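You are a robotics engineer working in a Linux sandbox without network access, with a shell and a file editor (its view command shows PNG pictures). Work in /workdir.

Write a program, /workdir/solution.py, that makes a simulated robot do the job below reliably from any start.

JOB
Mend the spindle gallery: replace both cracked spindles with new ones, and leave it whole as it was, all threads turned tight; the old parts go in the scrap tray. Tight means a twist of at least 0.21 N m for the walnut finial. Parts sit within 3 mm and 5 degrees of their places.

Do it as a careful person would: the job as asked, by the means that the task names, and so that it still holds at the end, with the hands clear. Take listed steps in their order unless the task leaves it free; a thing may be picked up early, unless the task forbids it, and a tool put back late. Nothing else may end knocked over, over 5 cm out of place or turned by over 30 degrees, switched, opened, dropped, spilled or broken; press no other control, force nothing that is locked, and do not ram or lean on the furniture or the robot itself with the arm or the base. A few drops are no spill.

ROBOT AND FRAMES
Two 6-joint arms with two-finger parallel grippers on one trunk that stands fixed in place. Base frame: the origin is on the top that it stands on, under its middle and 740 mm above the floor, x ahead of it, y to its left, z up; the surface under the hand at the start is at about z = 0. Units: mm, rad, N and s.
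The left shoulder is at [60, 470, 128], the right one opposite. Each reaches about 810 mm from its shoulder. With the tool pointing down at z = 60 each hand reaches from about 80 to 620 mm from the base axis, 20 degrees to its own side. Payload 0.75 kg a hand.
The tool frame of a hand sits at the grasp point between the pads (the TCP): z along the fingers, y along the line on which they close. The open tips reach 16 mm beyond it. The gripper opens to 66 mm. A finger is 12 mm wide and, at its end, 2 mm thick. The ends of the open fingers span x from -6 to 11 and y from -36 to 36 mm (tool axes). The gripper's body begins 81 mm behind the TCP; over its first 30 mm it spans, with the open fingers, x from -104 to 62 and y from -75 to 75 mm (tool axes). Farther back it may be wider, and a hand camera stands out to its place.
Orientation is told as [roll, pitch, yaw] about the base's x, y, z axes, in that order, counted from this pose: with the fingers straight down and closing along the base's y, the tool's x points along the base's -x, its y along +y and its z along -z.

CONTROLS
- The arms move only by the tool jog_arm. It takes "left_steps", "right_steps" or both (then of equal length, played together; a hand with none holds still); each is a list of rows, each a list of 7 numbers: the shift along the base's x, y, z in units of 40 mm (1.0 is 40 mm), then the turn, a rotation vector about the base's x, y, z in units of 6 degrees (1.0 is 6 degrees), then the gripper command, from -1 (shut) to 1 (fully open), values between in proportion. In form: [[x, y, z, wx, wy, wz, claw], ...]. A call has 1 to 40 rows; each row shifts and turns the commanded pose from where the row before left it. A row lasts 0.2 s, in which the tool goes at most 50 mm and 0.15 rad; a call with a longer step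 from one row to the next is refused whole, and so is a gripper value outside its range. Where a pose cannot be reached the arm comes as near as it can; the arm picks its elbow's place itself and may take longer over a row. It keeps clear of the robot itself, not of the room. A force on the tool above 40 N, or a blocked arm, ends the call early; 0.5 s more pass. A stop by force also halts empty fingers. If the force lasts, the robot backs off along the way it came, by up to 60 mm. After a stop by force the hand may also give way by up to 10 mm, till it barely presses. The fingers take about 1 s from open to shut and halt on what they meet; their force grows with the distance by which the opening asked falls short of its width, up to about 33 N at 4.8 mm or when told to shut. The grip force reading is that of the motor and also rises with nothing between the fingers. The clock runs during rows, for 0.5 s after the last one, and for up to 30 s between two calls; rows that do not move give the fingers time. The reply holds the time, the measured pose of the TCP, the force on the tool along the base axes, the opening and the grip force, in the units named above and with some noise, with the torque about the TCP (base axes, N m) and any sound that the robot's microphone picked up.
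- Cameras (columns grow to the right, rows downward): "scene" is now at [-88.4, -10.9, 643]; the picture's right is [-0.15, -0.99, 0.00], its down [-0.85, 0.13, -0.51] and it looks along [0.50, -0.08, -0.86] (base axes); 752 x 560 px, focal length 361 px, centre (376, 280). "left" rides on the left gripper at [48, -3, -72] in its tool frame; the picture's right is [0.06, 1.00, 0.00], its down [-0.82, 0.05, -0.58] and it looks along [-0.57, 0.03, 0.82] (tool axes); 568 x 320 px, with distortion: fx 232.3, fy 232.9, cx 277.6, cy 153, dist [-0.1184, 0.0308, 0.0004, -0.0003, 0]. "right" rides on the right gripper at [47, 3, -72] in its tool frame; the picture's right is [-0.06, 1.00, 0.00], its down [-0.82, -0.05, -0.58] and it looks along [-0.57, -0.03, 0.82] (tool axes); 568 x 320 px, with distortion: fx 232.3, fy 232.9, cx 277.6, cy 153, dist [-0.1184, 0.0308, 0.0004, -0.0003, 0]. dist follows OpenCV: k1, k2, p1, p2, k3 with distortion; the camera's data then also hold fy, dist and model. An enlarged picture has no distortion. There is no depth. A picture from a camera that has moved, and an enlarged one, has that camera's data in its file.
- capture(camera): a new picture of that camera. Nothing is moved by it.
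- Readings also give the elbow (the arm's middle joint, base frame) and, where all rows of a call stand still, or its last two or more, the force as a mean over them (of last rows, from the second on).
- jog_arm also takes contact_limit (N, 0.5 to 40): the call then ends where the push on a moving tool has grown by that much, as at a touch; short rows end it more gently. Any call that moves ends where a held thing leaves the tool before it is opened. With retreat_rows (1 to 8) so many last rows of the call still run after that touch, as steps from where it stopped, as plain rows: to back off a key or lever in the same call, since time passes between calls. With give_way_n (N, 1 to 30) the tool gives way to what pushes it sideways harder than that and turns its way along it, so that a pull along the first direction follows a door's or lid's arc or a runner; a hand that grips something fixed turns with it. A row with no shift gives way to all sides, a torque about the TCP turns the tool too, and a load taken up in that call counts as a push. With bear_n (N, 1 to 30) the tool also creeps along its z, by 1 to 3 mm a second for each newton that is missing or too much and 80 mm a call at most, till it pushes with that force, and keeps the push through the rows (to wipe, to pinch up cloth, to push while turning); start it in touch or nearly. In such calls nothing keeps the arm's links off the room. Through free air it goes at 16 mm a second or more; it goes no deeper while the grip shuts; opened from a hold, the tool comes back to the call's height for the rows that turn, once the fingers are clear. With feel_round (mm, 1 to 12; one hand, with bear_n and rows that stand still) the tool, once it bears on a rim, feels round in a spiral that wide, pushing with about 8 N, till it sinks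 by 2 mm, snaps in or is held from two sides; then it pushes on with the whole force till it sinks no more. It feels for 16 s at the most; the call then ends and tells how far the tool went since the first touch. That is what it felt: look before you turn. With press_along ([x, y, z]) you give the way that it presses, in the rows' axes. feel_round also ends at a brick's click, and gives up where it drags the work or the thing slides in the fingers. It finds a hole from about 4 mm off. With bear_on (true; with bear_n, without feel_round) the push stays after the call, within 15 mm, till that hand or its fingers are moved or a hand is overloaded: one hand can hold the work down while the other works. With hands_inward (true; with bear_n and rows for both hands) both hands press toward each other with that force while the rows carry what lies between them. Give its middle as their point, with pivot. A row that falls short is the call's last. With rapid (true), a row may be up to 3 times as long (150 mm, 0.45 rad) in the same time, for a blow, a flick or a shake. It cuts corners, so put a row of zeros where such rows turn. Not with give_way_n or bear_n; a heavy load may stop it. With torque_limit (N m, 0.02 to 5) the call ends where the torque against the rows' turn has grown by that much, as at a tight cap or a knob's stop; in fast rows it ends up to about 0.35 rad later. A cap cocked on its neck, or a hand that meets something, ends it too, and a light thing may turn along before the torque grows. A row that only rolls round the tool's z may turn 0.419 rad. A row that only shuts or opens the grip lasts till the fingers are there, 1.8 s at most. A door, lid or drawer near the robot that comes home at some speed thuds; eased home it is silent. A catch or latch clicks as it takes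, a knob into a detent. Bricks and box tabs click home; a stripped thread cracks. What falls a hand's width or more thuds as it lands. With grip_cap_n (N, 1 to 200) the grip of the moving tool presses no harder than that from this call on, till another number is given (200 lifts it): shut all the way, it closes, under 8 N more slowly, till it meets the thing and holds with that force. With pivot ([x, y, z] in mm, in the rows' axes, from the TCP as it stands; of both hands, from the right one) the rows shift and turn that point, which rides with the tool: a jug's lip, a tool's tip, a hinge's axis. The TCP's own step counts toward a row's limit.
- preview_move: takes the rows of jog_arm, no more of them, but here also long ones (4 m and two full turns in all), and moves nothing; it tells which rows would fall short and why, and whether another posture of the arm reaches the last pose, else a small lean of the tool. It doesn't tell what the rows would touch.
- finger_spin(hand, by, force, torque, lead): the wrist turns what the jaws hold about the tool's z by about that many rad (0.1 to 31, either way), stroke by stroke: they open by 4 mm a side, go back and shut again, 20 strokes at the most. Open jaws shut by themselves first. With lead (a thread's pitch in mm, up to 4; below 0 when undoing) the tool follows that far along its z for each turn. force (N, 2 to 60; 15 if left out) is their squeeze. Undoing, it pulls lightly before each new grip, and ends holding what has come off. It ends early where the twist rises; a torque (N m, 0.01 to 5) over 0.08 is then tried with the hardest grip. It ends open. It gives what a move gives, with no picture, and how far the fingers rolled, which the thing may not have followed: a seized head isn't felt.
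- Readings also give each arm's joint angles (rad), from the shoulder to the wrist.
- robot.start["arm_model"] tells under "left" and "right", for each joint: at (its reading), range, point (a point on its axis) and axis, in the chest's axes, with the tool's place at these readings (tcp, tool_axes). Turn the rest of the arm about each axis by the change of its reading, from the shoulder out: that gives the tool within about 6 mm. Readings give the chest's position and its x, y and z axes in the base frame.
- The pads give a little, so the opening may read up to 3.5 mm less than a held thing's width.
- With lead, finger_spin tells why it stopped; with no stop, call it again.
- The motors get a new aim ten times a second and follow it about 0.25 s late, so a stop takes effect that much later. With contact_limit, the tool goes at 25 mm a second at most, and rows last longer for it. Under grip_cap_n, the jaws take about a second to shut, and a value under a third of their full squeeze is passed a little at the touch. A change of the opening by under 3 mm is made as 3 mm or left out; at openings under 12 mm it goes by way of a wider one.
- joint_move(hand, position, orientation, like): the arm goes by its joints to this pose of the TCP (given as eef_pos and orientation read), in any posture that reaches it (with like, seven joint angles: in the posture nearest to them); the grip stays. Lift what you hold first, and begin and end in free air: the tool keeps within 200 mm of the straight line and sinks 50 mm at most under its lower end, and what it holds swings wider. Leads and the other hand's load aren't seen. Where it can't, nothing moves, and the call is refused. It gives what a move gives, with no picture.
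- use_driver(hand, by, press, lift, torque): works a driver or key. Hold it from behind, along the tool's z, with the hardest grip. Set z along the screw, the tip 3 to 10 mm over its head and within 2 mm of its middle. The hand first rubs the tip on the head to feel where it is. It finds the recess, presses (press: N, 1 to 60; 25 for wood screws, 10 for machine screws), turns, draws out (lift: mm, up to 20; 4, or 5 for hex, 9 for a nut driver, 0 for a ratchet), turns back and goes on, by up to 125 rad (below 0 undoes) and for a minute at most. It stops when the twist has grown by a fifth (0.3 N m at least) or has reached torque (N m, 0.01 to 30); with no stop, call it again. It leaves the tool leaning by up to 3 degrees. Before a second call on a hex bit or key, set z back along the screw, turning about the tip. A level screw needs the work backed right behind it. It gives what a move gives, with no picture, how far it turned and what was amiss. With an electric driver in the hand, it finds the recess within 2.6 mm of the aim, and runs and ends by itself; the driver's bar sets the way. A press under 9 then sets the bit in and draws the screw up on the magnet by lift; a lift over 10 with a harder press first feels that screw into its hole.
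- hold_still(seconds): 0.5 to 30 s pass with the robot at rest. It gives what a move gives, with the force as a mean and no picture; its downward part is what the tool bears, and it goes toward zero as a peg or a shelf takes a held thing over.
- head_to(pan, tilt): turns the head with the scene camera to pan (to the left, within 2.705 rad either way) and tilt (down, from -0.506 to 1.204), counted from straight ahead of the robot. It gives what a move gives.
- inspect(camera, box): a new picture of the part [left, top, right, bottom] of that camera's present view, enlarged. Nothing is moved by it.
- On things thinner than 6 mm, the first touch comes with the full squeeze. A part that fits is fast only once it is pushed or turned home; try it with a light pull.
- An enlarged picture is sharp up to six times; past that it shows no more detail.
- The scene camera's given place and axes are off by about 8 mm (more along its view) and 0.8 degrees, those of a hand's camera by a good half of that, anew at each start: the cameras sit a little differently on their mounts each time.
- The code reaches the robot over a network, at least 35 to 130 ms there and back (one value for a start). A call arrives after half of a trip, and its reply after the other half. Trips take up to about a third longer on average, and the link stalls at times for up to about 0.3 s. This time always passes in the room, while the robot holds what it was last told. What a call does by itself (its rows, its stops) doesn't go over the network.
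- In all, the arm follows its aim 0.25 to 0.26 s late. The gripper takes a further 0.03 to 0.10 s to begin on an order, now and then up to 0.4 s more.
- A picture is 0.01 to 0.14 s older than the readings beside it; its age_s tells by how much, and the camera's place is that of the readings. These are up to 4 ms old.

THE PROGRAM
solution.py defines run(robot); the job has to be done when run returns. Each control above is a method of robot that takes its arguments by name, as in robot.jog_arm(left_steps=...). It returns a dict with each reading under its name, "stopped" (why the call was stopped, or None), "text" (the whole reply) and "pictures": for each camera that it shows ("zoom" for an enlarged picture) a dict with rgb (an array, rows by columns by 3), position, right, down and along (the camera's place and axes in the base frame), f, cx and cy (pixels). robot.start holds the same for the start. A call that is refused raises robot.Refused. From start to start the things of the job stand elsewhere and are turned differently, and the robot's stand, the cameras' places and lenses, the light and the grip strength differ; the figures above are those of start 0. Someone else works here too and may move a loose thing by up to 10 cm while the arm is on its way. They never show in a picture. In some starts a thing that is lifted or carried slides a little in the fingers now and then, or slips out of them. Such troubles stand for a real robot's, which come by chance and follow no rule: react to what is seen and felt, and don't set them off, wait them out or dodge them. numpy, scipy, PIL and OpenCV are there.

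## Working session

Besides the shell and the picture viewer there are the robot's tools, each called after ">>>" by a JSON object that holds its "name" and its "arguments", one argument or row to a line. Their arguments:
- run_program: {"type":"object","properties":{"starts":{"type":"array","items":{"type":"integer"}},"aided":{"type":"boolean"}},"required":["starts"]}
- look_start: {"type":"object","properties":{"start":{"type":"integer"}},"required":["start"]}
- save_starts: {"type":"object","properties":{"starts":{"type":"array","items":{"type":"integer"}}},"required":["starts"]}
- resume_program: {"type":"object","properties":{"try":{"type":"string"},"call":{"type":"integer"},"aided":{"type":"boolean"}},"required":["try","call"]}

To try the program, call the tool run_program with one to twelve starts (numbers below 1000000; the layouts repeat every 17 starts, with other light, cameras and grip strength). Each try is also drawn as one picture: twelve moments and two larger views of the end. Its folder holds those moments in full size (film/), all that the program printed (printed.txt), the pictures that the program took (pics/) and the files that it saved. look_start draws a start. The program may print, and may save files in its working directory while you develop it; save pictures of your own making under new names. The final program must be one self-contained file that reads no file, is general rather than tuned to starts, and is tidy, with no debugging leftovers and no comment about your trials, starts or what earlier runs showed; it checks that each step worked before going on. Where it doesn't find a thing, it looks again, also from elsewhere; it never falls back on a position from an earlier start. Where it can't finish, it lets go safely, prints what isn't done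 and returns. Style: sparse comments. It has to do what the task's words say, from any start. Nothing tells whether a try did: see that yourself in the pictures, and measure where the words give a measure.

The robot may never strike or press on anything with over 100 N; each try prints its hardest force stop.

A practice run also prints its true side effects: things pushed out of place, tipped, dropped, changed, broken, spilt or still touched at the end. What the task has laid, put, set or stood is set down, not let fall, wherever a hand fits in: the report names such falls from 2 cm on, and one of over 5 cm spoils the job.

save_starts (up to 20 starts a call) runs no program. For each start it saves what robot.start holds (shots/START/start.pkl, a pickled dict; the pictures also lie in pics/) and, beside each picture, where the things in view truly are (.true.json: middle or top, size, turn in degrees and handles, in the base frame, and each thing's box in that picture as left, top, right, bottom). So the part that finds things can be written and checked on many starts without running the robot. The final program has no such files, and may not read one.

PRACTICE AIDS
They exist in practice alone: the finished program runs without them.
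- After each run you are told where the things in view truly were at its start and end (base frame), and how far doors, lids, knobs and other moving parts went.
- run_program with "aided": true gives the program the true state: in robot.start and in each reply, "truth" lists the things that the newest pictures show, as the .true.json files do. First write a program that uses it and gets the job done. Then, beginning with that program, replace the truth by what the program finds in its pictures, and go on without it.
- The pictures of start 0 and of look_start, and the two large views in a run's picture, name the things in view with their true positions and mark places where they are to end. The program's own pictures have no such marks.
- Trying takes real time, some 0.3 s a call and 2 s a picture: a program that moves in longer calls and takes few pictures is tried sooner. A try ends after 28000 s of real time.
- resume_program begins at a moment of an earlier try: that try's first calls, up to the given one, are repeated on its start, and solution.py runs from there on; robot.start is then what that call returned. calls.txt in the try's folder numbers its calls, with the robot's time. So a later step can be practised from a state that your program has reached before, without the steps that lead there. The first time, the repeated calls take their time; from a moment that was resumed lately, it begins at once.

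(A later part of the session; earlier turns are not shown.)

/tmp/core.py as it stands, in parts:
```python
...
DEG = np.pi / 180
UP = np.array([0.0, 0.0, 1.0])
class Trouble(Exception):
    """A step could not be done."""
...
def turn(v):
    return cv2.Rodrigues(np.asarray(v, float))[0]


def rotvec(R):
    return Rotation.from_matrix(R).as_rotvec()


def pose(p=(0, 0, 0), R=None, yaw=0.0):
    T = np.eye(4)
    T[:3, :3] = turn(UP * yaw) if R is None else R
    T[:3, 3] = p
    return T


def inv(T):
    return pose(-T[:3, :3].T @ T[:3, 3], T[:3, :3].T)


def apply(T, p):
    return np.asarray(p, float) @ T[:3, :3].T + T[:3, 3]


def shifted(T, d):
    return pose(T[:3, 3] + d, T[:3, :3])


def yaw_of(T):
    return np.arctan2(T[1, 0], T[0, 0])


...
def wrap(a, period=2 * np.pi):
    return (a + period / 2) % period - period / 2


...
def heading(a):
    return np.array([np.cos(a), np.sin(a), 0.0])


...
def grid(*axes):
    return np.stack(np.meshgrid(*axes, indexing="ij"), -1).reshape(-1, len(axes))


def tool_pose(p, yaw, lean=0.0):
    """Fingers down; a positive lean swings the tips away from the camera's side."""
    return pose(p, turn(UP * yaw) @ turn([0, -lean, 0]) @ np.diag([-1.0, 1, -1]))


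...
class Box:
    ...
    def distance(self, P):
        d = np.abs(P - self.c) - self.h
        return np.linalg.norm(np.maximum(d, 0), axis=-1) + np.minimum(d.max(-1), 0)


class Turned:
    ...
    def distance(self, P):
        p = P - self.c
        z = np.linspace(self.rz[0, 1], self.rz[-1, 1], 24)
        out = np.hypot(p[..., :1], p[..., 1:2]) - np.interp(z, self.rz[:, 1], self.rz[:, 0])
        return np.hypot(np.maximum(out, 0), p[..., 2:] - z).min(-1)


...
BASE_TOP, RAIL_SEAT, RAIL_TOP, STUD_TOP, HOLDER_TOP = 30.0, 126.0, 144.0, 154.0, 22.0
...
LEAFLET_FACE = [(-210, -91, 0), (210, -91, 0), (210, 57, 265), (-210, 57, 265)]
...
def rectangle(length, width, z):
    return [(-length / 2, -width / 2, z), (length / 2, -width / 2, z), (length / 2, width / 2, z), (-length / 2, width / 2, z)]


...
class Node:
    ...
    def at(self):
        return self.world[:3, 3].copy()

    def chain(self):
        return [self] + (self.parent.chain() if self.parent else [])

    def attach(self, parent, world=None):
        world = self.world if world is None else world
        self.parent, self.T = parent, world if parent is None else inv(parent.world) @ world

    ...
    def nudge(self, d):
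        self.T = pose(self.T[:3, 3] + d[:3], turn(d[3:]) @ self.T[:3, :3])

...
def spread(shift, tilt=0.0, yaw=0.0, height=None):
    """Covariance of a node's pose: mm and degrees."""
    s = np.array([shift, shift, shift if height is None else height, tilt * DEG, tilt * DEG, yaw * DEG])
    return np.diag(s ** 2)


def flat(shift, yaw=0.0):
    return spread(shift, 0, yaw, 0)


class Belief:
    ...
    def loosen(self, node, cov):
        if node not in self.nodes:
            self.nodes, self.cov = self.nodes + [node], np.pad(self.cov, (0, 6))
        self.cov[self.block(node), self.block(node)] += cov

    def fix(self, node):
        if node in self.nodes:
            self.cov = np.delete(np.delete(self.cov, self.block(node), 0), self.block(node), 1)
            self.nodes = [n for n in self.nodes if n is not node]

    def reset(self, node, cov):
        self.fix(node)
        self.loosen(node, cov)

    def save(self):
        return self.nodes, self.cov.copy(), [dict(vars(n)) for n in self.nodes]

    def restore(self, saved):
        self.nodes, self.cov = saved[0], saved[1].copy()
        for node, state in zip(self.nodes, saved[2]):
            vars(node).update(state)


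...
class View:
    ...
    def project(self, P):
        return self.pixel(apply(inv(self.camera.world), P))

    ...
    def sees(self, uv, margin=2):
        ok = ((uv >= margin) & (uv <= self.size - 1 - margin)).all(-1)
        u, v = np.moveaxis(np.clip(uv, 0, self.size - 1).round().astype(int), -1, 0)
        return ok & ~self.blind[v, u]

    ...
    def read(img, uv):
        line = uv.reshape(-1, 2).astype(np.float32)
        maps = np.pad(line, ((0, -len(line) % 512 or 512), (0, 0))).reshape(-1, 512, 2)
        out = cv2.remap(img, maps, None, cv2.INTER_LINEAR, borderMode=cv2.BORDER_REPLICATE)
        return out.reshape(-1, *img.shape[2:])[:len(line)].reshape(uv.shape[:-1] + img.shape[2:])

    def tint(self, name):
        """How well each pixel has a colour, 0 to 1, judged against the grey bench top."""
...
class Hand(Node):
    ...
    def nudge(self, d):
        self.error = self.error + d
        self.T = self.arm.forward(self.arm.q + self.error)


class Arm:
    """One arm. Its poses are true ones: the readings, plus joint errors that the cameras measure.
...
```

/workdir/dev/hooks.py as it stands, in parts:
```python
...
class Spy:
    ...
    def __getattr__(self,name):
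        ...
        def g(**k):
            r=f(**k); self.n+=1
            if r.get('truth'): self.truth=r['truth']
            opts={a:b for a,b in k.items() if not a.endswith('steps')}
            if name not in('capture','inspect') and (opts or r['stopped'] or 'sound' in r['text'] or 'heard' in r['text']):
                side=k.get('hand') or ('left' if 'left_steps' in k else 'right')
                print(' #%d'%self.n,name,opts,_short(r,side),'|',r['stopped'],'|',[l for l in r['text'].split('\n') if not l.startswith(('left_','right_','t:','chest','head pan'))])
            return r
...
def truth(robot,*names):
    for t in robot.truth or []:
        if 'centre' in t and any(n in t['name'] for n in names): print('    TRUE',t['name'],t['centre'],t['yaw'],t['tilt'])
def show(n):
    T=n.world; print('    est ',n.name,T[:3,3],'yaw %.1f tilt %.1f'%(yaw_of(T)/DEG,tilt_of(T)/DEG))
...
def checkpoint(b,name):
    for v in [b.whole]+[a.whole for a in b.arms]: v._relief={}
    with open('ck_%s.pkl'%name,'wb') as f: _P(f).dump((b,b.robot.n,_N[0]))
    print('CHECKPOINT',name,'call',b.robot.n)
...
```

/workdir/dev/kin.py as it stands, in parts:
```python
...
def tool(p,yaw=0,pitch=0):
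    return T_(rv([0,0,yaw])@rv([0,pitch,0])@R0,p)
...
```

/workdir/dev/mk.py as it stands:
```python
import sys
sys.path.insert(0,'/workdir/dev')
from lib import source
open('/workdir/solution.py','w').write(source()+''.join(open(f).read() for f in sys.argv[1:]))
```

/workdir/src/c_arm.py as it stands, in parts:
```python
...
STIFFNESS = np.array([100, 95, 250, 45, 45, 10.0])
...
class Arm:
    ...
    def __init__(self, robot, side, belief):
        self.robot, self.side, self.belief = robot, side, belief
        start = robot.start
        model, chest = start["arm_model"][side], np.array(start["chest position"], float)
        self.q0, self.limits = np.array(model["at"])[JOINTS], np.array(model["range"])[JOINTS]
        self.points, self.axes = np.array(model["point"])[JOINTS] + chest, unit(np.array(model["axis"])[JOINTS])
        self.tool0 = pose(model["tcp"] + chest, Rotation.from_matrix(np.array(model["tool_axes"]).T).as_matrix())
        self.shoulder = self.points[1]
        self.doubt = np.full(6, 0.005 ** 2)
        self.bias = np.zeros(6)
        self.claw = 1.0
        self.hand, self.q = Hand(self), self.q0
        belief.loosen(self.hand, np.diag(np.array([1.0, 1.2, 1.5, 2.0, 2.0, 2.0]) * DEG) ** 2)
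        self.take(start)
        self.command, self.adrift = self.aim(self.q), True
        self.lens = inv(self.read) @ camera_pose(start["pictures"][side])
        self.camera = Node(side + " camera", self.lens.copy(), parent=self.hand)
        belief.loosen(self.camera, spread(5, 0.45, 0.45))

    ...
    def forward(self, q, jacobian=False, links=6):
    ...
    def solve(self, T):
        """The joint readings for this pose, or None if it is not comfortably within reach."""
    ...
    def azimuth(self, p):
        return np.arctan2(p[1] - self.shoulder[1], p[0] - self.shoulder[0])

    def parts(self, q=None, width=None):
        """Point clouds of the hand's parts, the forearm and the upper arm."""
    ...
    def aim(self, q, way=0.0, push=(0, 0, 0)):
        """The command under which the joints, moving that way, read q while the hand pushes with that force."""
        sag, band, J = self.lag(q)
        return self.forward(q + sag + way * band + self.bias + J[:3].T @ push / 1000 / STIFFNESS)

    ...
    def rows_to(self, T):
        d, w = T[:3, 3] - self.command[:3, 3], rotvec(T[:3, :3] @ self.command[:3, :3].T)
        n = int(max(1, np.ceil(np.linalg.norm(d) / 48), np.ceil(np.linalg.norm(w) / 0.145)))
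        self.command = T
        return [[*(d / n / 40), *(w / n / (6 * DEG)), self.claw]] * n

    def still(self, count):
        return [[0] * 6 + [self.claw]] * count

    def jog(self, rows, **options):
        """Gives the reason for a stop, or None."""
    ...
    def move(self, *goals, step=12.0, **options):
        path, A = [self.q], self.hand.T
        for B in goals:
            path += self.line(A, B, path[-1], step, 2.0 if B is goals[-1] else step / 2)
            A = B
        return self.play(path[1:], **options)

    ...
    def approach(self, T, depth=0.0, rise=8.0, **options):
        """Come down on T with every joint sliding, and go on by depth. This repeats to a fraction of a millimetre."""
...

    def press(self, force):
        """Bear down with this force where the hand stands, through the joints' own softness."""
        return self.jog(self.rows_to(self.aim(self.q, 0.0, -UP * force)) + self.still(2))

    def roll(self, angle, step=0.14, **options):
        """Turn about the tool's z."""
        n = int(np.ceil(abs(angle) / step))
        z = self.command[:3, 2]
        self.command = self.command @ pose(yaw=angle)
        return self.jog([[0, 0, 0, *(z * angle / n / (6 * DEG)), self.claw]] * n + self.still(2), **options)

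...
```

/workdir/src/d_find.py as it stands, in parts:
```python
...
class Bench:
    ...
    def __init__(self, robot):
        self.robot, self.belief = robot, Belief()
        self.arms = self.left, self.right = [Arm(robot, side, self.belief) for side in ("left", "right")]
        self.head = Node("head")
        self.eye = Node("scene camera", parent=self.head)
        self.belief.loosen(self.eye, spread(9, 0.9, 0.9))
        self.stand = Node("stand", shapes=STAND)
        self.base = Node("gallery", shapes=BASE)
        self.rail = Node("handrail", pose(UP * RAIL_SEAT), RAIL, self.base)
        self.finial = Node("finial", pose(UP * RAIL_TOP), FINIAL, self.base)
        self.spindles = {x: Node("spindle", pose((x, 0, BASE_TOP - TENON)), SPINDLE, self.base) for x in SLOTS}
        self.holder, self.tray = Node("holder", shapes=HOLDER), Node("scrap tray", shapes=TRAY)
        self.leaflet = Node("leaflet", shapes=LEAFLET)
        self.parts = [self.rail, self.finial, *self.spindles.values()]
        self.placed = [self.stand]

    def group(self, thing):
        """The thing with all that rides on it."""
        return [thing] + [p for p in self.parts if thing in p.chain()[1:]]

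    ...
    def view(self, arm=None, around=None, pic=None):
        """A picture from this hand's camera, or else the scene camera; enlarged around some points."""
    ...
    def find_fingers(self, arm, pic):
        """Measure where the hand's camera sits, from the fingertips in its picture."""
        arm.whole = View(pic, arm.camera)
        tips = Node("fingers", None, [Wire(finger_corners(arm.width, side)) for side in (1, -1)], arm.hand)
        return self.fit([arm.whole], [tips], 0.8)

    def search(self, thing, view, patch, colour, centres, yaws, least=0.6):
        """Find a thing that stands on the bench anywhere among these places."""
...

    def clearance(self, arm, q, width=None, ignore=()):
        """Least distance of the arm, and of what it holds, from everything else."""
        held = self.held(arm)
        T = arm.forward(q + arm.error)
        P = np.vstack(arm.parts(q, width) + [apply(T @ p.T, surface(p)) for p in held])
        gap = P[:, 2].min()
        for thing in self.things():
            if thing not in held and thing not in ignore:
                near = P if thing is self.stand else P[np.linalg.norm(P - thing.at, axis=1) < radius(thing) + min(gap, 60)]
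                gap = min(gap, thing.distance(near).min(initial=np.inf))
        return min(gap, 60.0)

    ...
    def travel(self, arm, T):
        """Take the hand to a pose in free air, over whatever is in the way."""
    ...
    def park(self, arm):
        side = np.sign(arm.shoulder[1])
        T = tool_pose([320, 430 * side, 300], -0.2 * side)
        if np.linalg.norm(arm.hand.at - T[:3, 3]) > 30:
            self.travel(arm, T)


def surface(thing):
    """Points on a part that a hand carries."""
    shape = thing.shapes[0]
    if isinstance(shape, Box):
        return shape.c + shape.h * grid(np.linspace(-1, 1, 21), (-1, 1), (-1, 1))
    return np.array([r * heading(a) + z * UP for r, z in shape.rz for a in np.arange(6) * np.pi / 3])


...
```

View /tmp/m.png

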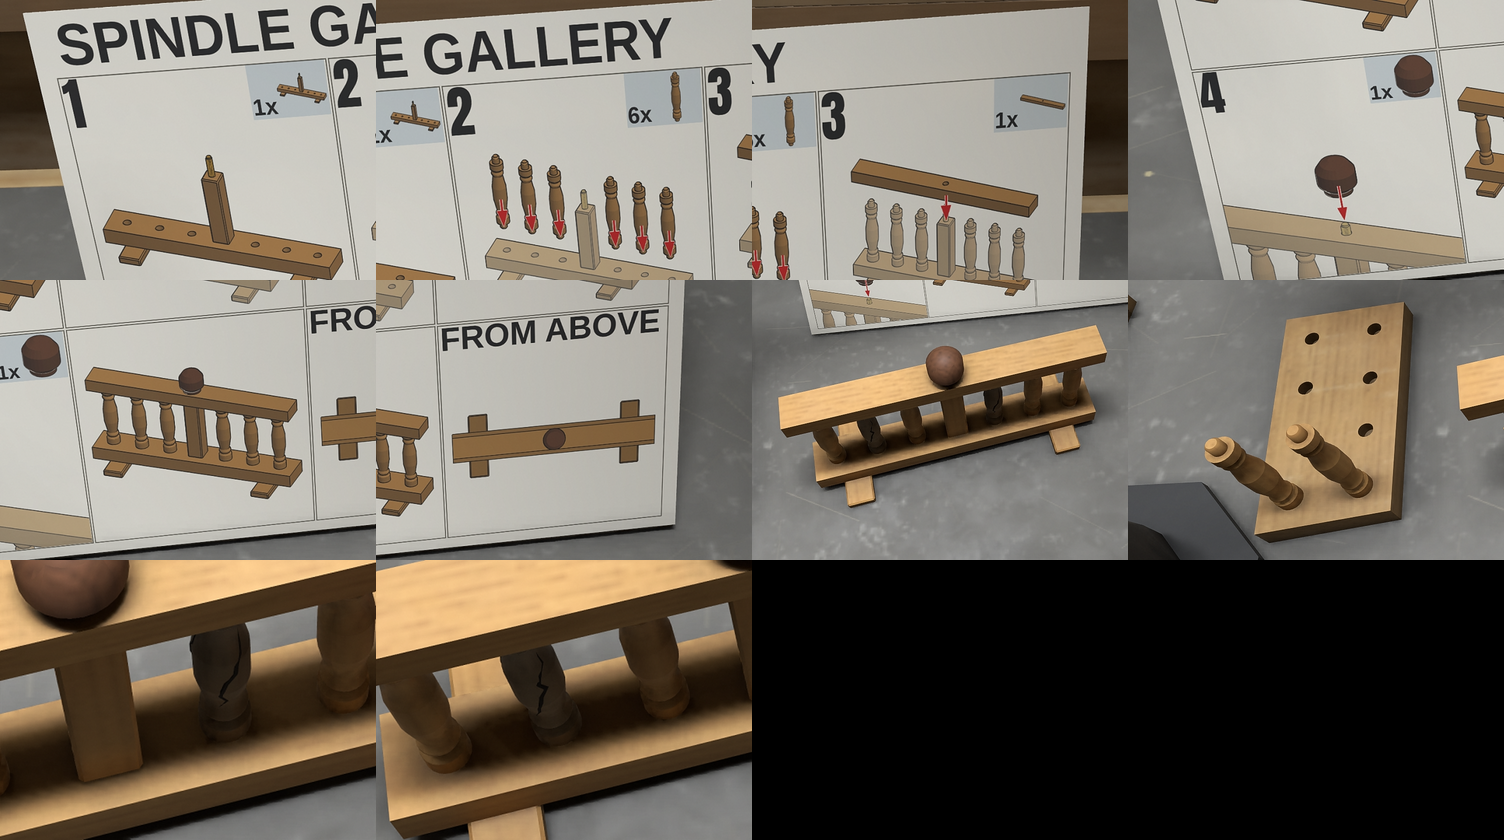

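```bash
cd /workdir && python3 - <<'E'
import re
p='src/c_arm.py'; s=open(p).read()
s=s.replace("""        self.claw = 1.0
""","""        self.claw, self.load = 1.0, 0.0
""")
s=s.replace("""        return self.forward(q + sag + way * band + self.bias + J[:3].T @ push / 1000 / STIFFNESS)""","""        return self.forward(q + sag + way * band + self.bias + J[:3].T @ (push + UP * self.load) / 1000 / STIFFNESS)""")
s=s.replace('''    def press(self, force):
        """Bear down with this force where the hand stands, through the joints' own softness."""
        return self.jog(self.rows_to(self.aim(self.q, 0.0, -UP * force)) + self.still(2))
''','''    def press(self, force):
        """Bear down with this force where the hand stands, through the joints' own softness."""
        goal, start = self.aim(self.q, 0.0, -UP * force), self.command
        d, w = goal[:3, 3] - start[:3, 3], rotvec(goal[:3, :3] @ start[:3, :3].T)
        rows = [self.rows_to(pose(start[:3, 3] + k * d, turn(k * w) @ start[:3, :3]))[0] for k in np.arange(1, 6) / 5]
        return self.jog(rows + self.still(1))
''')
open(p,'w').write(s)
p='src/d_find.py'; s=open(p).read()
s=s.replace('''    def clearance(self, arm, q, width=None, ignore=()):
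        """Least distance of the arm, and of what it holds, from everything else."""
        held = self.held(arm)
        T = arm.forward(q + arm.error)
        P = np.vstack(arm.parts(q, width) + [apply(T @ p.T, surface(p)) for p in held])
        gap = P[:, 2].min()
        for thing in self.things():
            if thing not in held and thing not in ignore:''','''    def clearance(self, arm, q, width=None, ignore=()):
        """Least distance of the arm, and of what it holds, from everything else."""
        held = [top for part in self.held(arm) for top in self.group(part)]
        T = arm.forward(q + arm.error) @ inv(arm.hand.T)
        P = np.vstack(arm.parts(q, width) + [apply(T @ p.world, surface(p)) for p in held if p not in ignore])
        gap = P[:, 2].min() + (10 if ignore else 0)
        for thing in self.things():
            if thing not in held and thing not in ignore:''')
open(p,'w').write(s)
E
cat > src/e_job.py <<'E'


# ---------------------------------------------------------------- handling

FINIAL_GRIP, RAIL_GRIP, COLLAR_GRIP, BELLY = 22.5, 20.0, 104.0, 58.0
ROLL_LIMIT, PITCH = 2.7, 1.25
WEIGHT = {"finial": 0.15, "handrail": 1.2, "spindle": 0.15, "gallery": 5.0}


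def in_fingers(part, shift, tilt, twist=0.0):
    """Covariance of a held part that may shift, and turn about the grasp point."""
    lever = np.eye(6)
    lever[:3, 3:] = np.cross(np.eye(3), part.T[:3, 3]).T
    return lever @ np.diag(np.array([shift, 0.5, shift, 0.5 * DEG, tilt * DEG, twist * DEG]) ** 2) @ lever.T


class Handler(Bench):
    """Looking, taking and placing."""

    def look(self, arm, thing, zoom=None, least=0.5):
        """Measure a thing, and what the hand holds, with the hand's camera."""
        root = thing.chain()[-1]
        things = self.group(root) + self.held(arm)
        views = [self.view(arm)] + ([] if zoom is None else [self.view(arm, zoom)])
        for doubt in (flat(0.3, 0.1), flat(7, 3)):
            saved = self.belief.save()
            self.belief.loosen(root, doubt)
            fit = self.fit(views, things, least)
            if fit:
                return fit
            self.belief.restore(saved)
        return None

    def above(self, arm, T, height):
        """T raised by this height, leaning outward as much as the reach needs."""
        axis = np.cross(heading(arm.azimuth(T[:3, 3])), UP)
        for lean in np.arange(0, 30, 3) * DEG:
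            high = pose(T[:3, 3] + UP * height, turn(axis * lean) @ T[:3, :3])
            if arm.solve(high) is not None:
                break
        return high

    def choose(self, arm, options, tool, width, ignore, rise=25.0, enough=10.0):
        """The first option whose tool pose is within reach and has room; else the one with the most room."""
        best, most = None, 1.0
        for option in options:
            T = tool(*option)
            q = arm.solve(T)
            if q is not None and arm.solve(shifted(T, UP * rise)) is not None:
                room = self.clearance(arm, q, width, ignore)
                if room >= enough:
                    return option
                if room > most:
                    best, most = option, room
        return best

    def settle(self, arm, thing, goal, tolerance, rise=8.0, zoom=None):
        """Come down on the pose that goal() gives, again and again till the camera agrees."""
        for _ in range(4):
            stopped = arm.approach(goal(), rise=rise)
            if stopped:
                raise Trouble(f"the {arm.side} hand was stopped at the {thing.name}: {stopped}")
            if not self.look(arm, thing, zoom):
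                raise Trouble(f"the {thing.name} is not where it was")
            miss = arm.hand.at - goal()[:3, 3]
            print("   miss", miss)
            if np.hypot(*miss[:2]) < tolerance and abs(miss[2]) < 2:
                return

    def reach_for(self, arm, part, grasp, width, tolerance=1.5, rise=25.0):
        arm.grip(width)
        self.travel(arm, self.above(arm, grasp(), 60))
        if not self.look(arm, part):
            raise Trouble(f"the {part.name} is not where it was")
        arm.move(shifted(grasp(), UP * rise))
        self.settle(arm, part, grasp, tolerance, rise)

    def shut_on(self, arm, part, size):
        width = arm.grip(0)
        if not size - 5 < width < size + 2:
            raise Trouble(f"the fingers closed to {width:.0f} mm at the {part.name}")

    def own(self, arm, part):
        """From now on the part rides in this hand."""
        self.belief.loosen(part.chain()[-1], flat(1, 0.5))
        part.attach(arm.hand)
        self.placed = [t for t in self.placed if t is not part]
        self.belief.reset(part, in_fingers(part, 1.0, 1.5, 0.7 * (part is self.rail)))
        arm.load = WEIGHT[part.name]

    def disown(self, arm, part, parent, T):
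        part.parent, part.T, arm.load = parent, T, 0.0
        self.belief.fix(part)
        if parent is None:
            self.placed = self.placed + [part]
        self.belief.loosen(part.chain()[-1], flat(1.5, 0.7 * (part is not self.finial or parent is not None)))

    def lift(self, arm, height):
        arm.move(shifted(arm.hand.T, UP * height), step=3.0, learn=False)

    def free_spot(self, arm, part, near):
        """An upright pose for the held part on bare bench top, well within this arm's reach."""
        long = part is self.rail
        foot = grid(np.linspace(-160, 160, 17), (-35, 0, 35), [5.0]) if long else grid((-35, 0, 35), (-35, 0, 35), [5.0])
        centres = grid(np.arange(100, 480, 15.0), np.arange(-400, 400, 15.0), [0.0])
        reach = np.linalg.norm((centres - arm.shoulder)[:, :2], axis=1)
        centres = centres[(reach > 240) & (reach < 500)]
        found = []
        for yaw in np.arange(0, 180, 15) * DEG if long else [0.0]:
            P = centres[:, None] + apply(pose(yaw=yaw), foot)
            room = np.min([t.distance(P).min(1) for t in self.placed if t is not part], axis=0)
            uv = self.plain.project(P * [1, 1, 0])
            bare = (self.plain.read(self.bare, uv) * self.plain.sees(uv)).mean(1)
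            cost = np.linalg.norm(centres - near * [1, 1, 0], axis=1) - 6 * np.minimum(room, 50) - 1500 * bare
            found += [(c, p, yaw) for c, p, r, g in zip(cost, centres, room, bare) if r > 0 and g > 0.6]
        options = []
        for _, p, yaw in sorted(found, key=lambda f: f[0])[:40]:
            grip = yaw_of(inv(part.T) @ np.diag([-1.0, 1, -1, 1]))
            yaws = [yaw, yaw + np.pi] if long else [arm.azimuth(p) - grip]
            options += [(p, y) for y in sorted(yaws, key=lambda y: abs(wrap(y + grip - arm.azimuth(p))))]
        spot = self.choose(arm, options, lambda p, y: pose(p, yaw=y) @ inv(part.T), 55, [part])
        if spot is None:
            raise Trouble(f"there is no free place for the {part.name}")
        return pose(spot[0], yaw=spot[1])

    def put_aside(self, arm, part, width):
        spot = self.free_spot(arm, part, self.base.at)
        print("   spot", spot[:3, 3], yaw_of(spot) / DEG)
        self.travel(arm, shifted(spot @ inv(part.T), UP * 35))
        self.belief.loosen(part, in_fingers(part, 2, 2))
        self.fit([self.view(arm)], [part])
        T = spot @ inv(part.T)
        arm.move(shifted(T, UP * 12))
        arm.approach(T, depth=4, rise=12)
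        print("   down", part.at)
        rest = pose(part.at * [1, 1, 0], yaw=yaw_of(part.world))
        arm.press(0)
        arm.grip(width)
        self.disown(arm, part, None, rest)
        self.lift(arm, 45)
        self.look(arm, part)
E
cat > dev/x7.py <<'E'

def survey(b):
    robot=b.robot
    for a in b.arms: b.find_fingers(a,robot.start['pictures'][a.side])
    for a in b.arms: b.park(a)
    v=b.view(); b.plain,b.bare=v,v.tint('grey')
    C=grid(np.arange(80,560,5.),np.arange(-450,450,5.),[0.]); Y=np.arange(-180,0,4)*DEG
    b.search(b.base,v,rectangle(300,32,144),'wood',C,Y)
    b.search(b.holder,v,rectangle(184,96,22),'wood',C,Y+np.pi/2)
    b.search(b.tray,v,rectangle(130,190,30),'red',C,Y)
    b.search(b.leaflet,v,LEAFLET_FACE,'pale',grid(np.arange(380,760,8.),np.arange(-250,250,8.),[0.]),np.arange(-135,-45,3)*DEG)
    z=b.view(around=apply(b.base.world,grid((-160,160),(-50,50),(0,180))))
    b.fit([z],b.group(b.base))
    for n in (b.base,b.holder,b.tray,b.leaflet): show(n)
    truth(robot,'base','holder','tray','leaflet')

def run(robot):
    robot=Spy(robot); b=Handler(robot); survey(b)
    f=b.finial
    a=min(b.arms,key=lambda a:np.linalg.norm(a.shoulder-f.at))
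    def grasp(roll):
        T=tool_pose(f.at+UP*FINIAL_GRIP,a.azimuth(f.at))
        return T@pose(yaw=roll-a.solve(T)[5])
    b.reach_for(a,f,lambda:grasp(0),55,1.0)
    for k in range(14):
        a.roll(ROLL_LIMIT-a.q[5],0.4)
        b.belief.loosen(f,spread(0,0,0,1.5)); b.belief.loosen(b.base,flat(1,.5))
        b.settle(a,f,lambda:grasp(ROLL_LIMIT),1.0,rise=5)
        b.shut_on(a,f,33)
        if k==0:
            a.press(6); a.roll(-0.6,0.1); print(a.torque); a.press(0)
        a.roll(-ROLL_LIMIT-a.q[5],0.3)
        z=a.hand.at[2]; a.move(shifted(a.hand.T,UP*5),step=2,learn=False); rise=a.hand.at[2]-z
        print('stroke',k,'height %.2f'%(f.T[2,3]-RAIL_TOP),'rise %.1f'%rise,'base',b.base.at,'%.1f'%(yaw_of(b.base.T)/DEG),a.force,a.torque)
        if rise>2.5:
            z=a.hand.at[2]; b.lift(a,10); print('more',a.hand.at[2]-z)
            break
        a.press(0); a.grip(48)
    b.own(a,f); f.T=pose([0,0,FINIAL_GRIP],np.diag([-1.,1,-1])); b.belief.reset(f,in_fingers(f,2,2))
    b.lift(a,10); b.look(a,b.base); show(f); truth(robot,'base','finial','handrail'); print(f.T)
    b.put_aside(a,f,50); show(f); truth(robot,'finial')
    checkpoint(b,'aside')
    b.view(around=apply(b.base.world,grid((-30,30),(-30,30),(126,160))))
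E
python3 - <<'E'
p='/workdir/dev/hooks.py'; s=open(p).read()
s=s.replace("if name not in('capture','inspect') and (opts or r['stopped']","if name not in('capture','inspect') and ((opts and name!='joint_move') or r['stopped']")
s=s.replace("for v in [b.whole]+[a.whole for a in b.arms]: v._relief={}","for v in [b.whole,b.plain]+[a.whole for a in b.arms]: v._relief={}")
open(p,'w').write(s)
E
python3 dev/mk.py dev/hooks.py dev/x7.py
```

```text
(no output)
```

>>> {"name": "run_program", "arguments": {
  "starts": [0],
  "aided": true
}}

```text
start 0: the program crashed; ended at 123 s after 41 calls; force stops 1, the hardest at 64 N; side effects: gallery top is still touched; gallery finial is still touched; picture: runs/017_start0/film.png
truly, at the start (base frame, mm): oak rail base middle [258.0, -34.0, 77.0], turned -51.0 degrees; oak spindle middle [178.0, 64.0, 78.0], turned -51.0 degrees; oak spindle middle [205.0, 232.0, 70.0], turned -90.0 degrees; oak spindle middle [231.0, -1.0, 78.0], turned -51.0 degrees; oak spindle middle [205.0, 182.0, 70.0], turned -90.0 degrees; oak spindle middle [311.0, -99.0, 78.0], turned -51.0 degrees; oak spindle middle [337.0, -131.0, 78.0], turned -51.0 degrees; oak handrail middle [258.0, -34.0, 135.0], turned -51.0 degrees; walnut finial middle [258.0, -34.0, 161.0], turned -51.0 degrees; cracked spindle middle [205.0, 31.0, 78.0], turned -51.0 degrees; cracked spindle middle [284.0, -66.0, 78.0], turned -51.0 degrees; scrap tray top [319.0, -339.0, 4.0], turned -102.0 degrees; spindle holder middle [274.0, 207.0, 11.0], turned -90.0 degrees; leaflet middle [571.0, 58.0, 133.0], turned -106.0 degrees; scrap tray middle [319.0, -339.0, 15.0], turned -102.0 degrees
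truly, at the end (base frame, mm): oak rail base middle [169.0, -173.0, 77.0], turned 173.0 degrees; oak spindle middle [294.0, -188.0, 78.0], turned 173.0 degrees; oak spindle middle [205.0, 232.0, 70.0], turned -90.0 degrees; oak spindle middle [211.0, -178.0, 78.0], turned 173.0 degrees; oak spindle middle [205.0, 182.0, 70.0], turned -90.0 degrees; oak spindle middle [85.0, -163.0, 78.0], turned 173.0 degrees; oak spindle middle [44.0, -158.0, 78.0], turned 173.0 degrees; oak handrail middle [169.0, -173.0, 135.0], turned 173.0 degrees; walnut finial middle [169.0, -173.0, 163.0], turned 63.0 degrees; cracked spindle middle [252.0, -183.0, 78.0], turned 173.0 degrees; cracked spindle middle [127.0, -168.0, 78.0], turned 173.0 degrees; scrap tray top [319.0, -339.0, 4.0], turned -102.0 degrees; scrap tray middle [319.0, -339.0, 15.0], turned -102.0 degrees; walnut brace middle [333.0, 575.0, 18.0], turned -90.0 degrees; walnut brace middle [295.0, 575.0, 18.0], turned -90.0 degrees; walnut brace middle [371.0, 575.0, 18.0], turned -90.0 degrees
handrai 130/0.92 spindle 23/0.77 z 1.5
   miss [-0.31  0.07  0.25]
[ 0.43 -0.13 -0.08]
stroke 0 height -0.46 rise 0.8 base [256.62 -35.    -0.  ] -50.2 [-4.7 -9.  -9.5] [ 0.25 -0.07  0.01]
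  fit 17 ['right'] finial 88/0.90 gallery 49/0.77 handrai 115/0.91 spindle 26/0.67 z 3.1
   miss [ 0.3   2.7  -1.27]
  fit 18 ['right'] finial 88/0.90 gallery 55/0.89 handrai 106/0.89 spindle 12/0.50 z 0.9
   miss [-0.07  0.04 -0.44]
stroke 1 height 0.50 rise 2.7 base [255.9  -37.71  -0.  ] -50.0 [-1.4 -3.2 -6.8] [ 0.04 -0.03 -0.03]
more 8.757363744477743
  fit 19 ['right'] finial 56/1.00 gallery 11/0.09 handrai 62/0.19 spindle 49/0.31 z 0.8
  fit 20 ['right'] finial 56/1.00 gallery 71/0.53 handrai 172/0.57 spindle 88/0.37 z 2.6
    est  finial [252.74 -43.84 162.81] yaw -139.1 tilt 2.0
    TRUE oak rail base [255.0, -44.0, 96.0] -51.0 1
    TRUE oak handrail [255.0, -42.0, 154.0] -51.0 1
    TRUE walnut finial [255.0, -42.0, 182.0] -153.0 1
[[-1.    0.    0.01 -0.65]
 [ 0.    1.    0.   -0.07]
 [-0.01  0.   -1.   22.71]
 [ 0.    0.    0.    1.  ]]
   spot [ 145. -160.    0.] 74.65435946725384
 #41 jog_arm {} [ 161.3 -171.3  164.4] F[1.3 3.  4.4] M[-0.28  0.6   0.16] w30.9 g33 t123 | stopped in row 33 (right hand): the force on the tool passed its limit at 64 N (the readings are from after the stop); the commanded pose is now the measured one | ["right joints allow a turn about the tool's z of: [2.967, -2.967]", 'stops so far: 1, the hardest at 64 N', 'stopped in row 33 (right hand): the force on the tool passed its limit at 64 N (the readings are from after the stop); the commanded pose is now the measured one']
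Traceback (most recent call last):
  File "solution.py", line 1285, in run
    b.put_aside(a,f,50); show(f); truth(robot,'finial')
    ~~~~~~~~~~~^^^^^^^^
  File "solution.py", line 1178, in put_aside
    self.travel(arm, shifted(spot @ inv(part.T), UP * 35))
    ~~~~~~~~~~~^^^^^^^^^^^^^^^^^^^^^^^^^^^^^^^^^^^^^^^^^^^
  File "solution.py", line 1029, in travel
    raise Trouble(f"the {arm.side} arm was stopped on its way: {stopped}")
<run_path>.Trouble: the right arm was stopped on its way: stopped in row 33 (right hand): the force on the tool passed its limit at 64 N (the readings are from after the stop); the commanded pose is now the measured one
```

```bash
cd /workdir && python3 - <<'E'
p='dev/x7.py'; s=open(p).read()
i=s.index("        z=a.hand.at[2]; a.move("); j=s.index("    b.own(a,f)")
s=s[:i]+'''        h=f.T[2,3]-RAIL_TOP
        print('stroke',k,'height %.2f'%h,'base',b.base.at,'%.1f'%(yaw_of(b.base.T)/DEG),a.force,a.torque); truth(robot,'base','finial')
        if h>5.5:
            z=a.hand.at[2]; a.move(shifted(a.hand.T,UP*6),step=2,learn=False); rise=a.hand.at[2]-z
            saved=b.belief.save(); b.belief.loosen(f,spread(.5,.5,0,5)); b.belief.loosen(b.base,spread(1,.5,.5,5))
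            b.fit([b.view(a)],b.group(b.base),0.4); gap=f.T[2,3]-RAIL_TOP
            print('  pull rise %.1f gap %.1f base z %.1f'%(rise,gap,b.base.at[2])); truth(robot,'base','finial')
            b.belief.restore(saved); a.hand.nudge(np.zeros(6))
            if gap>h+3.5: break
            a.move(shifted(a.hand.T,-UP*(rise+1)),step=2,learn=False)
        a.press(0); a.grip(48)
'''+s[j:]
open(p,'w').write(s)
E
python3 dev/mk.py dev/hooks.py dev/x7.py
```

```text
(no output)
```

>>> {"name": "run_program", "arguments": {
  "starts": [0],
  "aided": true
}}

```text
start 0: the program crashed; ended at 177 s after 67 calls; force stops 0; side effects: none; picture: runs/018_start0/film.png
truly, at the start (base frame, mm): oak rail base middle [258.0, -34.0, 77.0], turned -51.0 degrees; oak spindle middle [178.0, 64.0, 78.0], turned -51.0 degrees; oak spindle middle [205.0, 232.0, 70.0], turned -90.0 degrees; oak spindle middle [231.0, -1.0, 78.0], turned -51.0 degrees; oak spindle middle [205.0, 182.0, 70.0], turned -90.0 degrees; oak spindle middle [311.0, -99.0, 78.0], turned -51.0 degrees; oak spindle middle [337.0, -131.0, 78.0], turned -51.0 degrees; oak handrail middle [258.0, -34.0, 135.0], turned -51.0 degrees; walnut finial middle [258.0, -34.0, 161.0], turned -51.0 degrees; cracked spindle middle [205.0, 31.0, 78.0], turned -51.0 degrees; cracked spindle middle [284.0, -66.0, 78.0], turned -51.0 degrees; scrap tray top [319.0, -339.0, 4.0], turned -102.0 degrees; spindle holder middle [274.0, 207.0, 11.0], turned -90.0 degrees; leaflet middle [571.0, 58.0, 133.0], turned -106.0 degrees; scrap tray middle [319.0, -339.0, 15.0], turned -102.0 degrees
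truly, at the end (base frame, mm): oak rail base middle [256.0, -32.0, 77.0], turned -12.0 degrees; oak spindle middle [133.0, -6.0, 78.0], turned -12.0 degrees; oak spindle middle [205.0, 232.0, 70.0], turned -90.0 degrees; oak spindle middle [215.0, -23.0, 78.0], turned -12.0 degrees; oak spindle middle [205.0, 182.0, 70.0], turned -90.0 degrees; oak spindle middle [338.0, -49.0, 78.0], turned -12.0 degrees; oak spindle middle [379.0, -58.0, 78.0], turned -12.0 degrees; oak handrail middle [256.0, -32.0, 135.0], turned -12.0 degrees; walnut finial middle [256.0, -32.0, 166.0], turned 55.0 degrees; cracked spindle middle [174.0, -15.0, 78.0], turned -12.0 degrees; cracked spindle middle [297.0, -41.0, 78.0], turned -12.0 degrees; scrap tray top [319.0, -339.0, 4.0], turned -102.0 degrees; spindle holder middle [274.0, 207.0, 11.0], turned -90.0 degrees; walnut brace middle [333.0, 575.0, 18.0], turned -90.0 degrees; walnut brace middle [295.0, 575.0, 18.0], turned -90.0 degrees; walnut brace middle [371.0, 575.0, 18.0], turned -90.0 degrees
lnut finial [258.0, -35.0, 162.0] -102.0 0
  fit 17 ['right'] finial 81/0.84 gallery 38/0.59 handrai 111/0.90 spindle 15/0.65 z 3.3
   miss [ 2.5  -3.36 -2.13]
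  fit 18 ['right'] finial 88/0.90 gallery 40/0.69 handrai 105/0.90 spindle 11/0.79 z 0.4
   miss [-0.83 -1.24  0.47]
  fit 19 ['right'] finial 88/0.91 gallery 41/0.66 handrai 110/0.91 spindle 17/0.71 z 0.7
   miss [ 0.46 -0.45  0.83]
stroke 1 height 0.52 base [255.74 -32.9   -0.  ] -49.6 [ 0.25 -0.17  0.84] [ 0.06  0.19 -0.07]
    TRUE oak rail base [255.0, -32.0, 77.0] -49.0 0
    TRUE walnut finial [255.0, -32.0, 163.0] -152.0 0
  fit 20 ['right'] finial 91/0.94 gallery 53/0.83 handrai 112/0.90 spindle 23/0.72 z 1.1
   miss [-0.33  1.46 -0.59]
  fit 21 ['right'] finial 90/0.93 gallery 50/0.81 handrai 108/0.89 spindle 12/0.57 z 0.6
   miss [-0.36  0.    0.46]
stroke 2 height 1.58 base [255.95 -33.57  -0.  ] -49.4 [-1.19 -0.4   0.07] [ 0.11 -0.06 -0.03]
    TRUE oak rail base [255.0, -32.0, 77.0] -49.0 0
    TRUE walnut finial [255.0, -32.0, 164.0] 156.0 0
  fit 22 ['right'] finial 94/0.95 gallery 52/0.81 handrai 112/0.93 spindle 23/0.77 z 0.8
   miss [ 0.3   0.43 -1.23]
stroke 3 height 2.63 base [255.94 -33.86  -0.  ] -49.4 [2.19 4.52 1.47] [ 0.06  0.06 -0.03]
    TRUE oak rail base [256.0, -32.0, 77.0] -49.0 0
    TRUE walnut finial [256.0, -32.0, 165.0] 105.0 0
  fit 23 ['right'] finial 92/0.94 gallery 41/0.66 handrai 111/0.93 spindle 15/0.58 z 0.7
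   miss [-0.71  0.76 -1.46]
  fit 24 ['right'] finial 93/0.95 gallery 57/0.92 handrai 110/0.92 spindle 10/0.50 z 0.4
   miss [-0.3  -0.2  -0.31]
stroke 4 height 3.58 base [256.06 -33.91  -0.  ] -49.4 [1.29 5.29 3.44] [-0.13  0.21 -0.04]
    TRUE oak rail base [256.0, -32.0, 77.0] -12.0 0
    TRUE walnut finial [256.0, -32.0, 166.0] 55.0 0
  fit 25 ['right'] finial 96/0.98 gallery 17/0.27 handrai 25/0.21 spindle 3/0.12 z 0.9
  fit 26 ['right'] finial 97/0.98 gallery 18/0.30 handrai 23/0.19 spindle 2/0.11 z 0.6
Traceback (most recent call last):
  File "solution.py", line 1272, in run
    b.settle(a,f,lambda:grasp(ROLL_LIMIT),1.0,rise=5)
    ~~~~~~~~^^^^^^^^^^^^^^^^^^^^^^^^^^^^^^^^^^^^^^^^^
  File "solution.py", line 1113, in settle
    raise Trouble(f"the {thing.name} is not where it was")
<run_path>.Trouble: the finial is not where it was
```

```bash
cd /workdir && grep -v "^  fit" runs/018_start0/printed.txt | cut -c1-200 | tail -75
```

```text
    est  gallery [264.67 -23.58  -0.  ] yaw -49.8 tilt 0.0
    est  holder [275.86 217.15  -0.  ] yaw 1.3 tilt 0.0
    est  scrap tray [ 331.11 -326.8     0.  ] yaw -99.8 tilt 0.0
    est  leaflet [573.84  74.94   0.  ] yaw -104.3 tilt 0.0
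    TRUE oak rail base [258.0, -34.0, 77.0] -51.0 0
    TRUE scrap tray [319.0, -339.0, 15.0] -102.0 0
   miss [-0.76  2.09  2.47]
   miss [-0.59  0.37 -2.11]
   miss [-0.92 -0.12 -4.42]
   miss [-0.71 -1.24 -2.12]
   miss [-0.73 -0.27 -0.96]
[-0.22  0.12 -0.05]
stroke 0 height -0.55 base [257.45 -34.62  -0.  ] -50.0 [1.85 4.88 3.63] [-0.09  0.1  -0.05]
    TRUE oak rail base [257.0, -35.0, 77.0] -50.0 0
    TRUE walnut finial [258.0, -35.0, 162.0] -102.0 0
   miss [ 2.5  -3.36 -2.13]
   miss [-0.83 -1.24  0.47]
   miss [ 0.46 -0.45  0.83]
stroke 1 height 0.52 base [255.74 -32.9   -0.  ] -49.6 [ 0.25 -0.17  0.84] [ 0.06  0.19 -0.07]
    TRUE oak rail base [255.0, -32.0, 77.0] -49.0 0
    TRUE walnut finial [255.0, -32.0, 163.0] -152.0 0
   miss [-0.33  1.46 -0.59]
   miss [-0.36  0.    0.46]
stroke 2 height 1.58 base [255.95 -33.57  -0.  ] -49.4 [-1.19 -0.4   0.07] [ 0.11 -0.06 -0.03]
    TRUE oak rail base [255.0, -32.0, 77.0] -49.0 0
    TRUE walnut finial [255.0, -32.0, 164.0] 156.0 0
   miss [ 0.3   0.43 -1.23]
stroke 3 height 2.63 base [255.94 -33.86  -0.  ] -49.4 [2.19 4.52 1.47] [ 0.06  0.06 -0.03]
    TRUE oak rail base [256.0, -32.0, 77.0] -49.0 0
    TRUE walnut finial [256.0, -32.0, 165.0] 105.0 0
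   miss [-0.71  0.76 -1.46]
   miss [-0.3  -0.2  -0.31]
stroke 4 height 3.58 base [256.06 -33.91  -0.  ] -49.4 [1.29 5.29 3.44] [-0.13  0.21 -0.04]
    TRUE oak rail base [256.0, -32.0, 77.0] -12.0 0
    TRUE walnut finial [256.0, -32.0, 166.0] 55.0 0
Traceback (most recent call last):
  File "solution.py", line 1272, in run
    b.settle(a,f,lambda:grasp(ROLL_LIMIT),1.0,rise=5)
    ~~~~~~~~^^^^^^^^^^^^^^^^^^^^^^^^^^^^^^^^^^^^^^^^^
  File "solution.py", line 1113, in settle
    raise Trouble(f"the {thing.name} is not where it was")
<run_path>.Trouble: the finial is not where it was
```

```bash
cd /workdir && cat >> dev/hooks.py <<'E'
VERBOSE=[False]
_play=Arm.play
def play(self,path,*a,**k):
    r=_play(self,path,*a,**k)
    if VERBOSE[0]:
        print('      play n%d dq'%len(path),((self.q-path[-1])*1e3).round(1),'dx',(self.forward(self.q)[:3,3]-self.forward(path[-1])[:3,3]).round(1),'bias',(self.bias*1e3).round(1),'F',self.force.round(0))
    return r
Arm.play=play
E
python3 - <<'E'
p='dev/x7.py'; s=open(p).read()
i=s.index("    b.reach_for(")
s=s[:i]+'''    VERBOSE[0]=True
    b.reach_for(a,f,lambda:grasp(0),55,1.0)
    checkpoint(b,'finial')
    def base(): return [(t['centre'],t['yaw'],t['tilt']) for t in robot.truth if 'rail base' in t['name']]
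    for k in range(5):
        a.roll(ROLL_LIMIT-a.q[5],0.4)
        b.belief.loosen(f,spread(0,0,0,1.5)); b.belief.loosen(b.base,flat(1,.5))
        b.settle(a,f,lambda:grasp(ROLL_LIMIT),1.0,rise=5)
        p=a.hand.at
        b.shut_on(a,f,33); print('shut',a.hand.at-p,a.force,a.torque)
        for i in range(4):
            a.roll(-1.35,0.3); print('   ',a.hand.at-p,a.force,a.torque,base())
        a.press(0); print('   p',a.hand.at-p,a.force,a.torque,base()); a.grip(48); print('   o',a.hand.at-p,a.force,a.torque,base())
'''
open('dev/x8.py','w').write(s)
E
python3 dev/mk.py dev/hooks.py dev/x8.py
```

```text
(no output)
```

>>> {"name": "run_program", "arguments": {
  "starts": [0],
  "aided": true
}}

```text
start 0: the program crashed; ended at 90 s after 31 calls; force stops 0; side effects: none; picture: runs/019_start0/film.png
truly, at the start (base frame, mm): oak rail base middle [258.0, -34.0, 77.0], turned -51.0 degrees; oak spindle middle [178.0, 64.0, 78.0], turned -51.0 degrees; oak spindle middle [205.0, 232.0, 70.0], turned -90.0 degrees; oak spindle middle [231.0, -1.0, 78.0], turned -51.0 degrees; oak spindle middle [205.0, 182.0, 70.0], turned -90.0 degrees; oak spindle middle [311.0, -99.0, 78.0], turned -51.0 degrees; oak spindle middle [337.0, -131.0, 78.0], turned -51.0 degrees; oak handrail middle [258.0, -34.0, 135.0], turned -51.0 degrees; walnut finial middle [258.0, -34.0, 161.0], turned -51.0 degrees; cracked spindle middle [205.0, 31.0, 78.0], turned -51.0 degrees; cracked spindle middle [284.0, -66.0, 78.0], turned -51.0 degrees; scrap tray top [319.0, -339.0, 4.0], turned -102.0 degrees; spindle holder middle [274.0, 207.0, 11.0], turned -90.0 degrees; leaflet middle [571.0, 58.0, 133.0], turned -106.0 degrees; scrap tray middle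 [319.0, -339.0, 15.0], turned -102.0 degrees
truly, at the end (base frame, mm): oak rail base middle [258.0, -35.0, 77.0], turned 18.0 degrees; oak spindle middle [137.0, -73.0, 78.0], turned 18.0 degrees; oak spindle middle [205.0, 232.0, 70.0], turned -90.0 degrees; oak spindle middle [218.0, -48.0, 78.0], turned 18.0 degrees; oak spindle middle [205.0, 182.0, 70.0], turned -90.0 degrees; oak spindle middle [338.0, -10.0, 78.0], turned 18.0 degrees; oak spindle middle [378.0, 3.0, 78.0], turned 18.0 degrees; oak handrail middle [258.0, -35.0, 135.0], turned 18.0 degrees; walnut finial middle [258.0, -35.0, 162.0], turned -101.0 degrees; cracked spindle middle [177.0, -61.0, 78.0], turned 18.0 degrees; cracked spindle middle [298.0, -22.0, 78.0], turned 18.0 degrees; scrap tray top [319.0, -339.0, 4.0], turned -102.0 degrees; spindle holder middle [274.0, 207.0, 11.0], turned -90.0 degrees; walnut brace middle [333.0, 575.0, 18.0], turned -90.0 degrees; walnut brace middle [295.0, 575.0, 18.0], turned -90.0 degrees; walnut brace middle [371.0, 575.0, 18.0], turned -90.0 degrees
0.73 z 1.7
   miss [-0.6   2.96  3.17]
      play n24 dq [ 1.8  9.2  2.2  0.7 -1.7  2.4] dx [-0.8  0.6 -5.1] bias [-1.9  6.5  1.7  0.3  3.4 -0.9] F [ 4. 10.  5.]
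  fit 13 ['right'] finial 99/0.98 gallery 59/0.54 handrai 128/0.90 spindle 102/0.76 z 0.9
   miss [-1.01  0.63 -5.11]
      play n24 dq [ 2.2  0.9  4.  -0.2 -0.4  2. ] dx [-1.2 -0.3 -1.7] bias [-2.9  6.5 -0.1  0.4  3.5 -1.8] F [1. 4. 0.]
  fit 14 ['right'] finial 97/0.99 gallery 68/0.64 handrai 129/0.93 spindle 99/0.72 z 0.6
   miss [-1.08 -0.18 -1.63]
      play n24 dq [-0.8  2.4 -0.1  2.4  4.5 -3.2] dx [-0.4 -0.7 -1.2] bias [-2.6  6.5 -0.  -0.6  1.6 -0.5] F [2. 6. 1.]
  fit 15 ['right'] finial 97/1.00 gallery 58/0.55 handrai 131/0.94 spindle 100/0.76 z 0.5
   miss [-0.39 -0.69 -1.25]
CHECKPOINT finial call 18
      play n11 dq [ 1.3  2.   2.6 -2.6  4.9 -2.9] dx [-0.7 -1.3 -1.8] bias [-3.1  5.  -1.1  0.5 -0.4  0.7] F [ 5. 12.  2.]
  fit 16 ['right'] finial 91/0.92 gallery 57/0.92 handrai 131/0.93 spindle 19/0.61 z 1.7
   miss [-0.39 -0.43 -1.37]
shut [ 0.3 -0.2 -0.1] [0.56 2.07 0.28] [ 0.25 -0.03  0.02]
    [ 0.2  -1.   -0.07] [-0.64 -3.12 -0.33] [ 0.07  0.12 -0.02] [([257.0, -35.0, 77.0], 17.0, 0)]
    [-0.2  -0.59 -0.18] [0.44 1.57 1.05] [ 0.28 -0.21 -0.07] [([257.0, -36.0, 77.0], 18.0, 0)]
    [-0.9  -0.58 -0.08] [0.72 3.5  2.26] [-0.18  0.01 -0.03] [([257.0, -36.0, 77.0], 18.0, 0)]
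    [-0.5  -1.09  0.03] [3.38 9.48 5.74] [-0.43  0.04 -0.04] [([258.0, -35.0, 77.0], 18.0, 0)]
   p [-0.5  -1.08  0.02] [ 4.3 11.2  3.6] [-0.25  0.21 -0.04] [([258.0, -35.0, 77.0], 18.0, 0)]
   o [-0.5  -1.09 -0.27] [4.01 9.11 3.2 ] [-0.04  0.1   0.02] [([258.0, -35.0, 77.0], 18.0, 0)]
      play n11 dq [-1.   2.3 -3.  -0.1  6.4 -2.1] dx [ 0.2 -0.7 -0.3] bias [-2.7  3.8  0.2  0.5 -3.1  1.6] F [3. 7. 2.]
  fit 17 ['right'] finial 94/0.97 gallery 4/0.07 handrai 20/0.16 spindle 2/0.06 z 1.6
  fit 18 ['right'] finial 95/0.98 gallery 0/0.00 handrai 24/0.17 spindle 0/0.00 z 1.6
Traceback (most recent call last):
  File "solution.py", line 1283, in run
    b.settle(a,f,lambda:grasp(ROLL_LIMIT),1.0,rise=5)
    ~~~~~~~~^^^^^^^^^^^^^^^^^^^^^^^^^^^^^^^^^^^^^^^^^
  File "solution.py", line 1113, in settle
    raise Trouble(f"the {thing.name} is not where it was")
<run_path>.Trouble: the finial is not where it was
```

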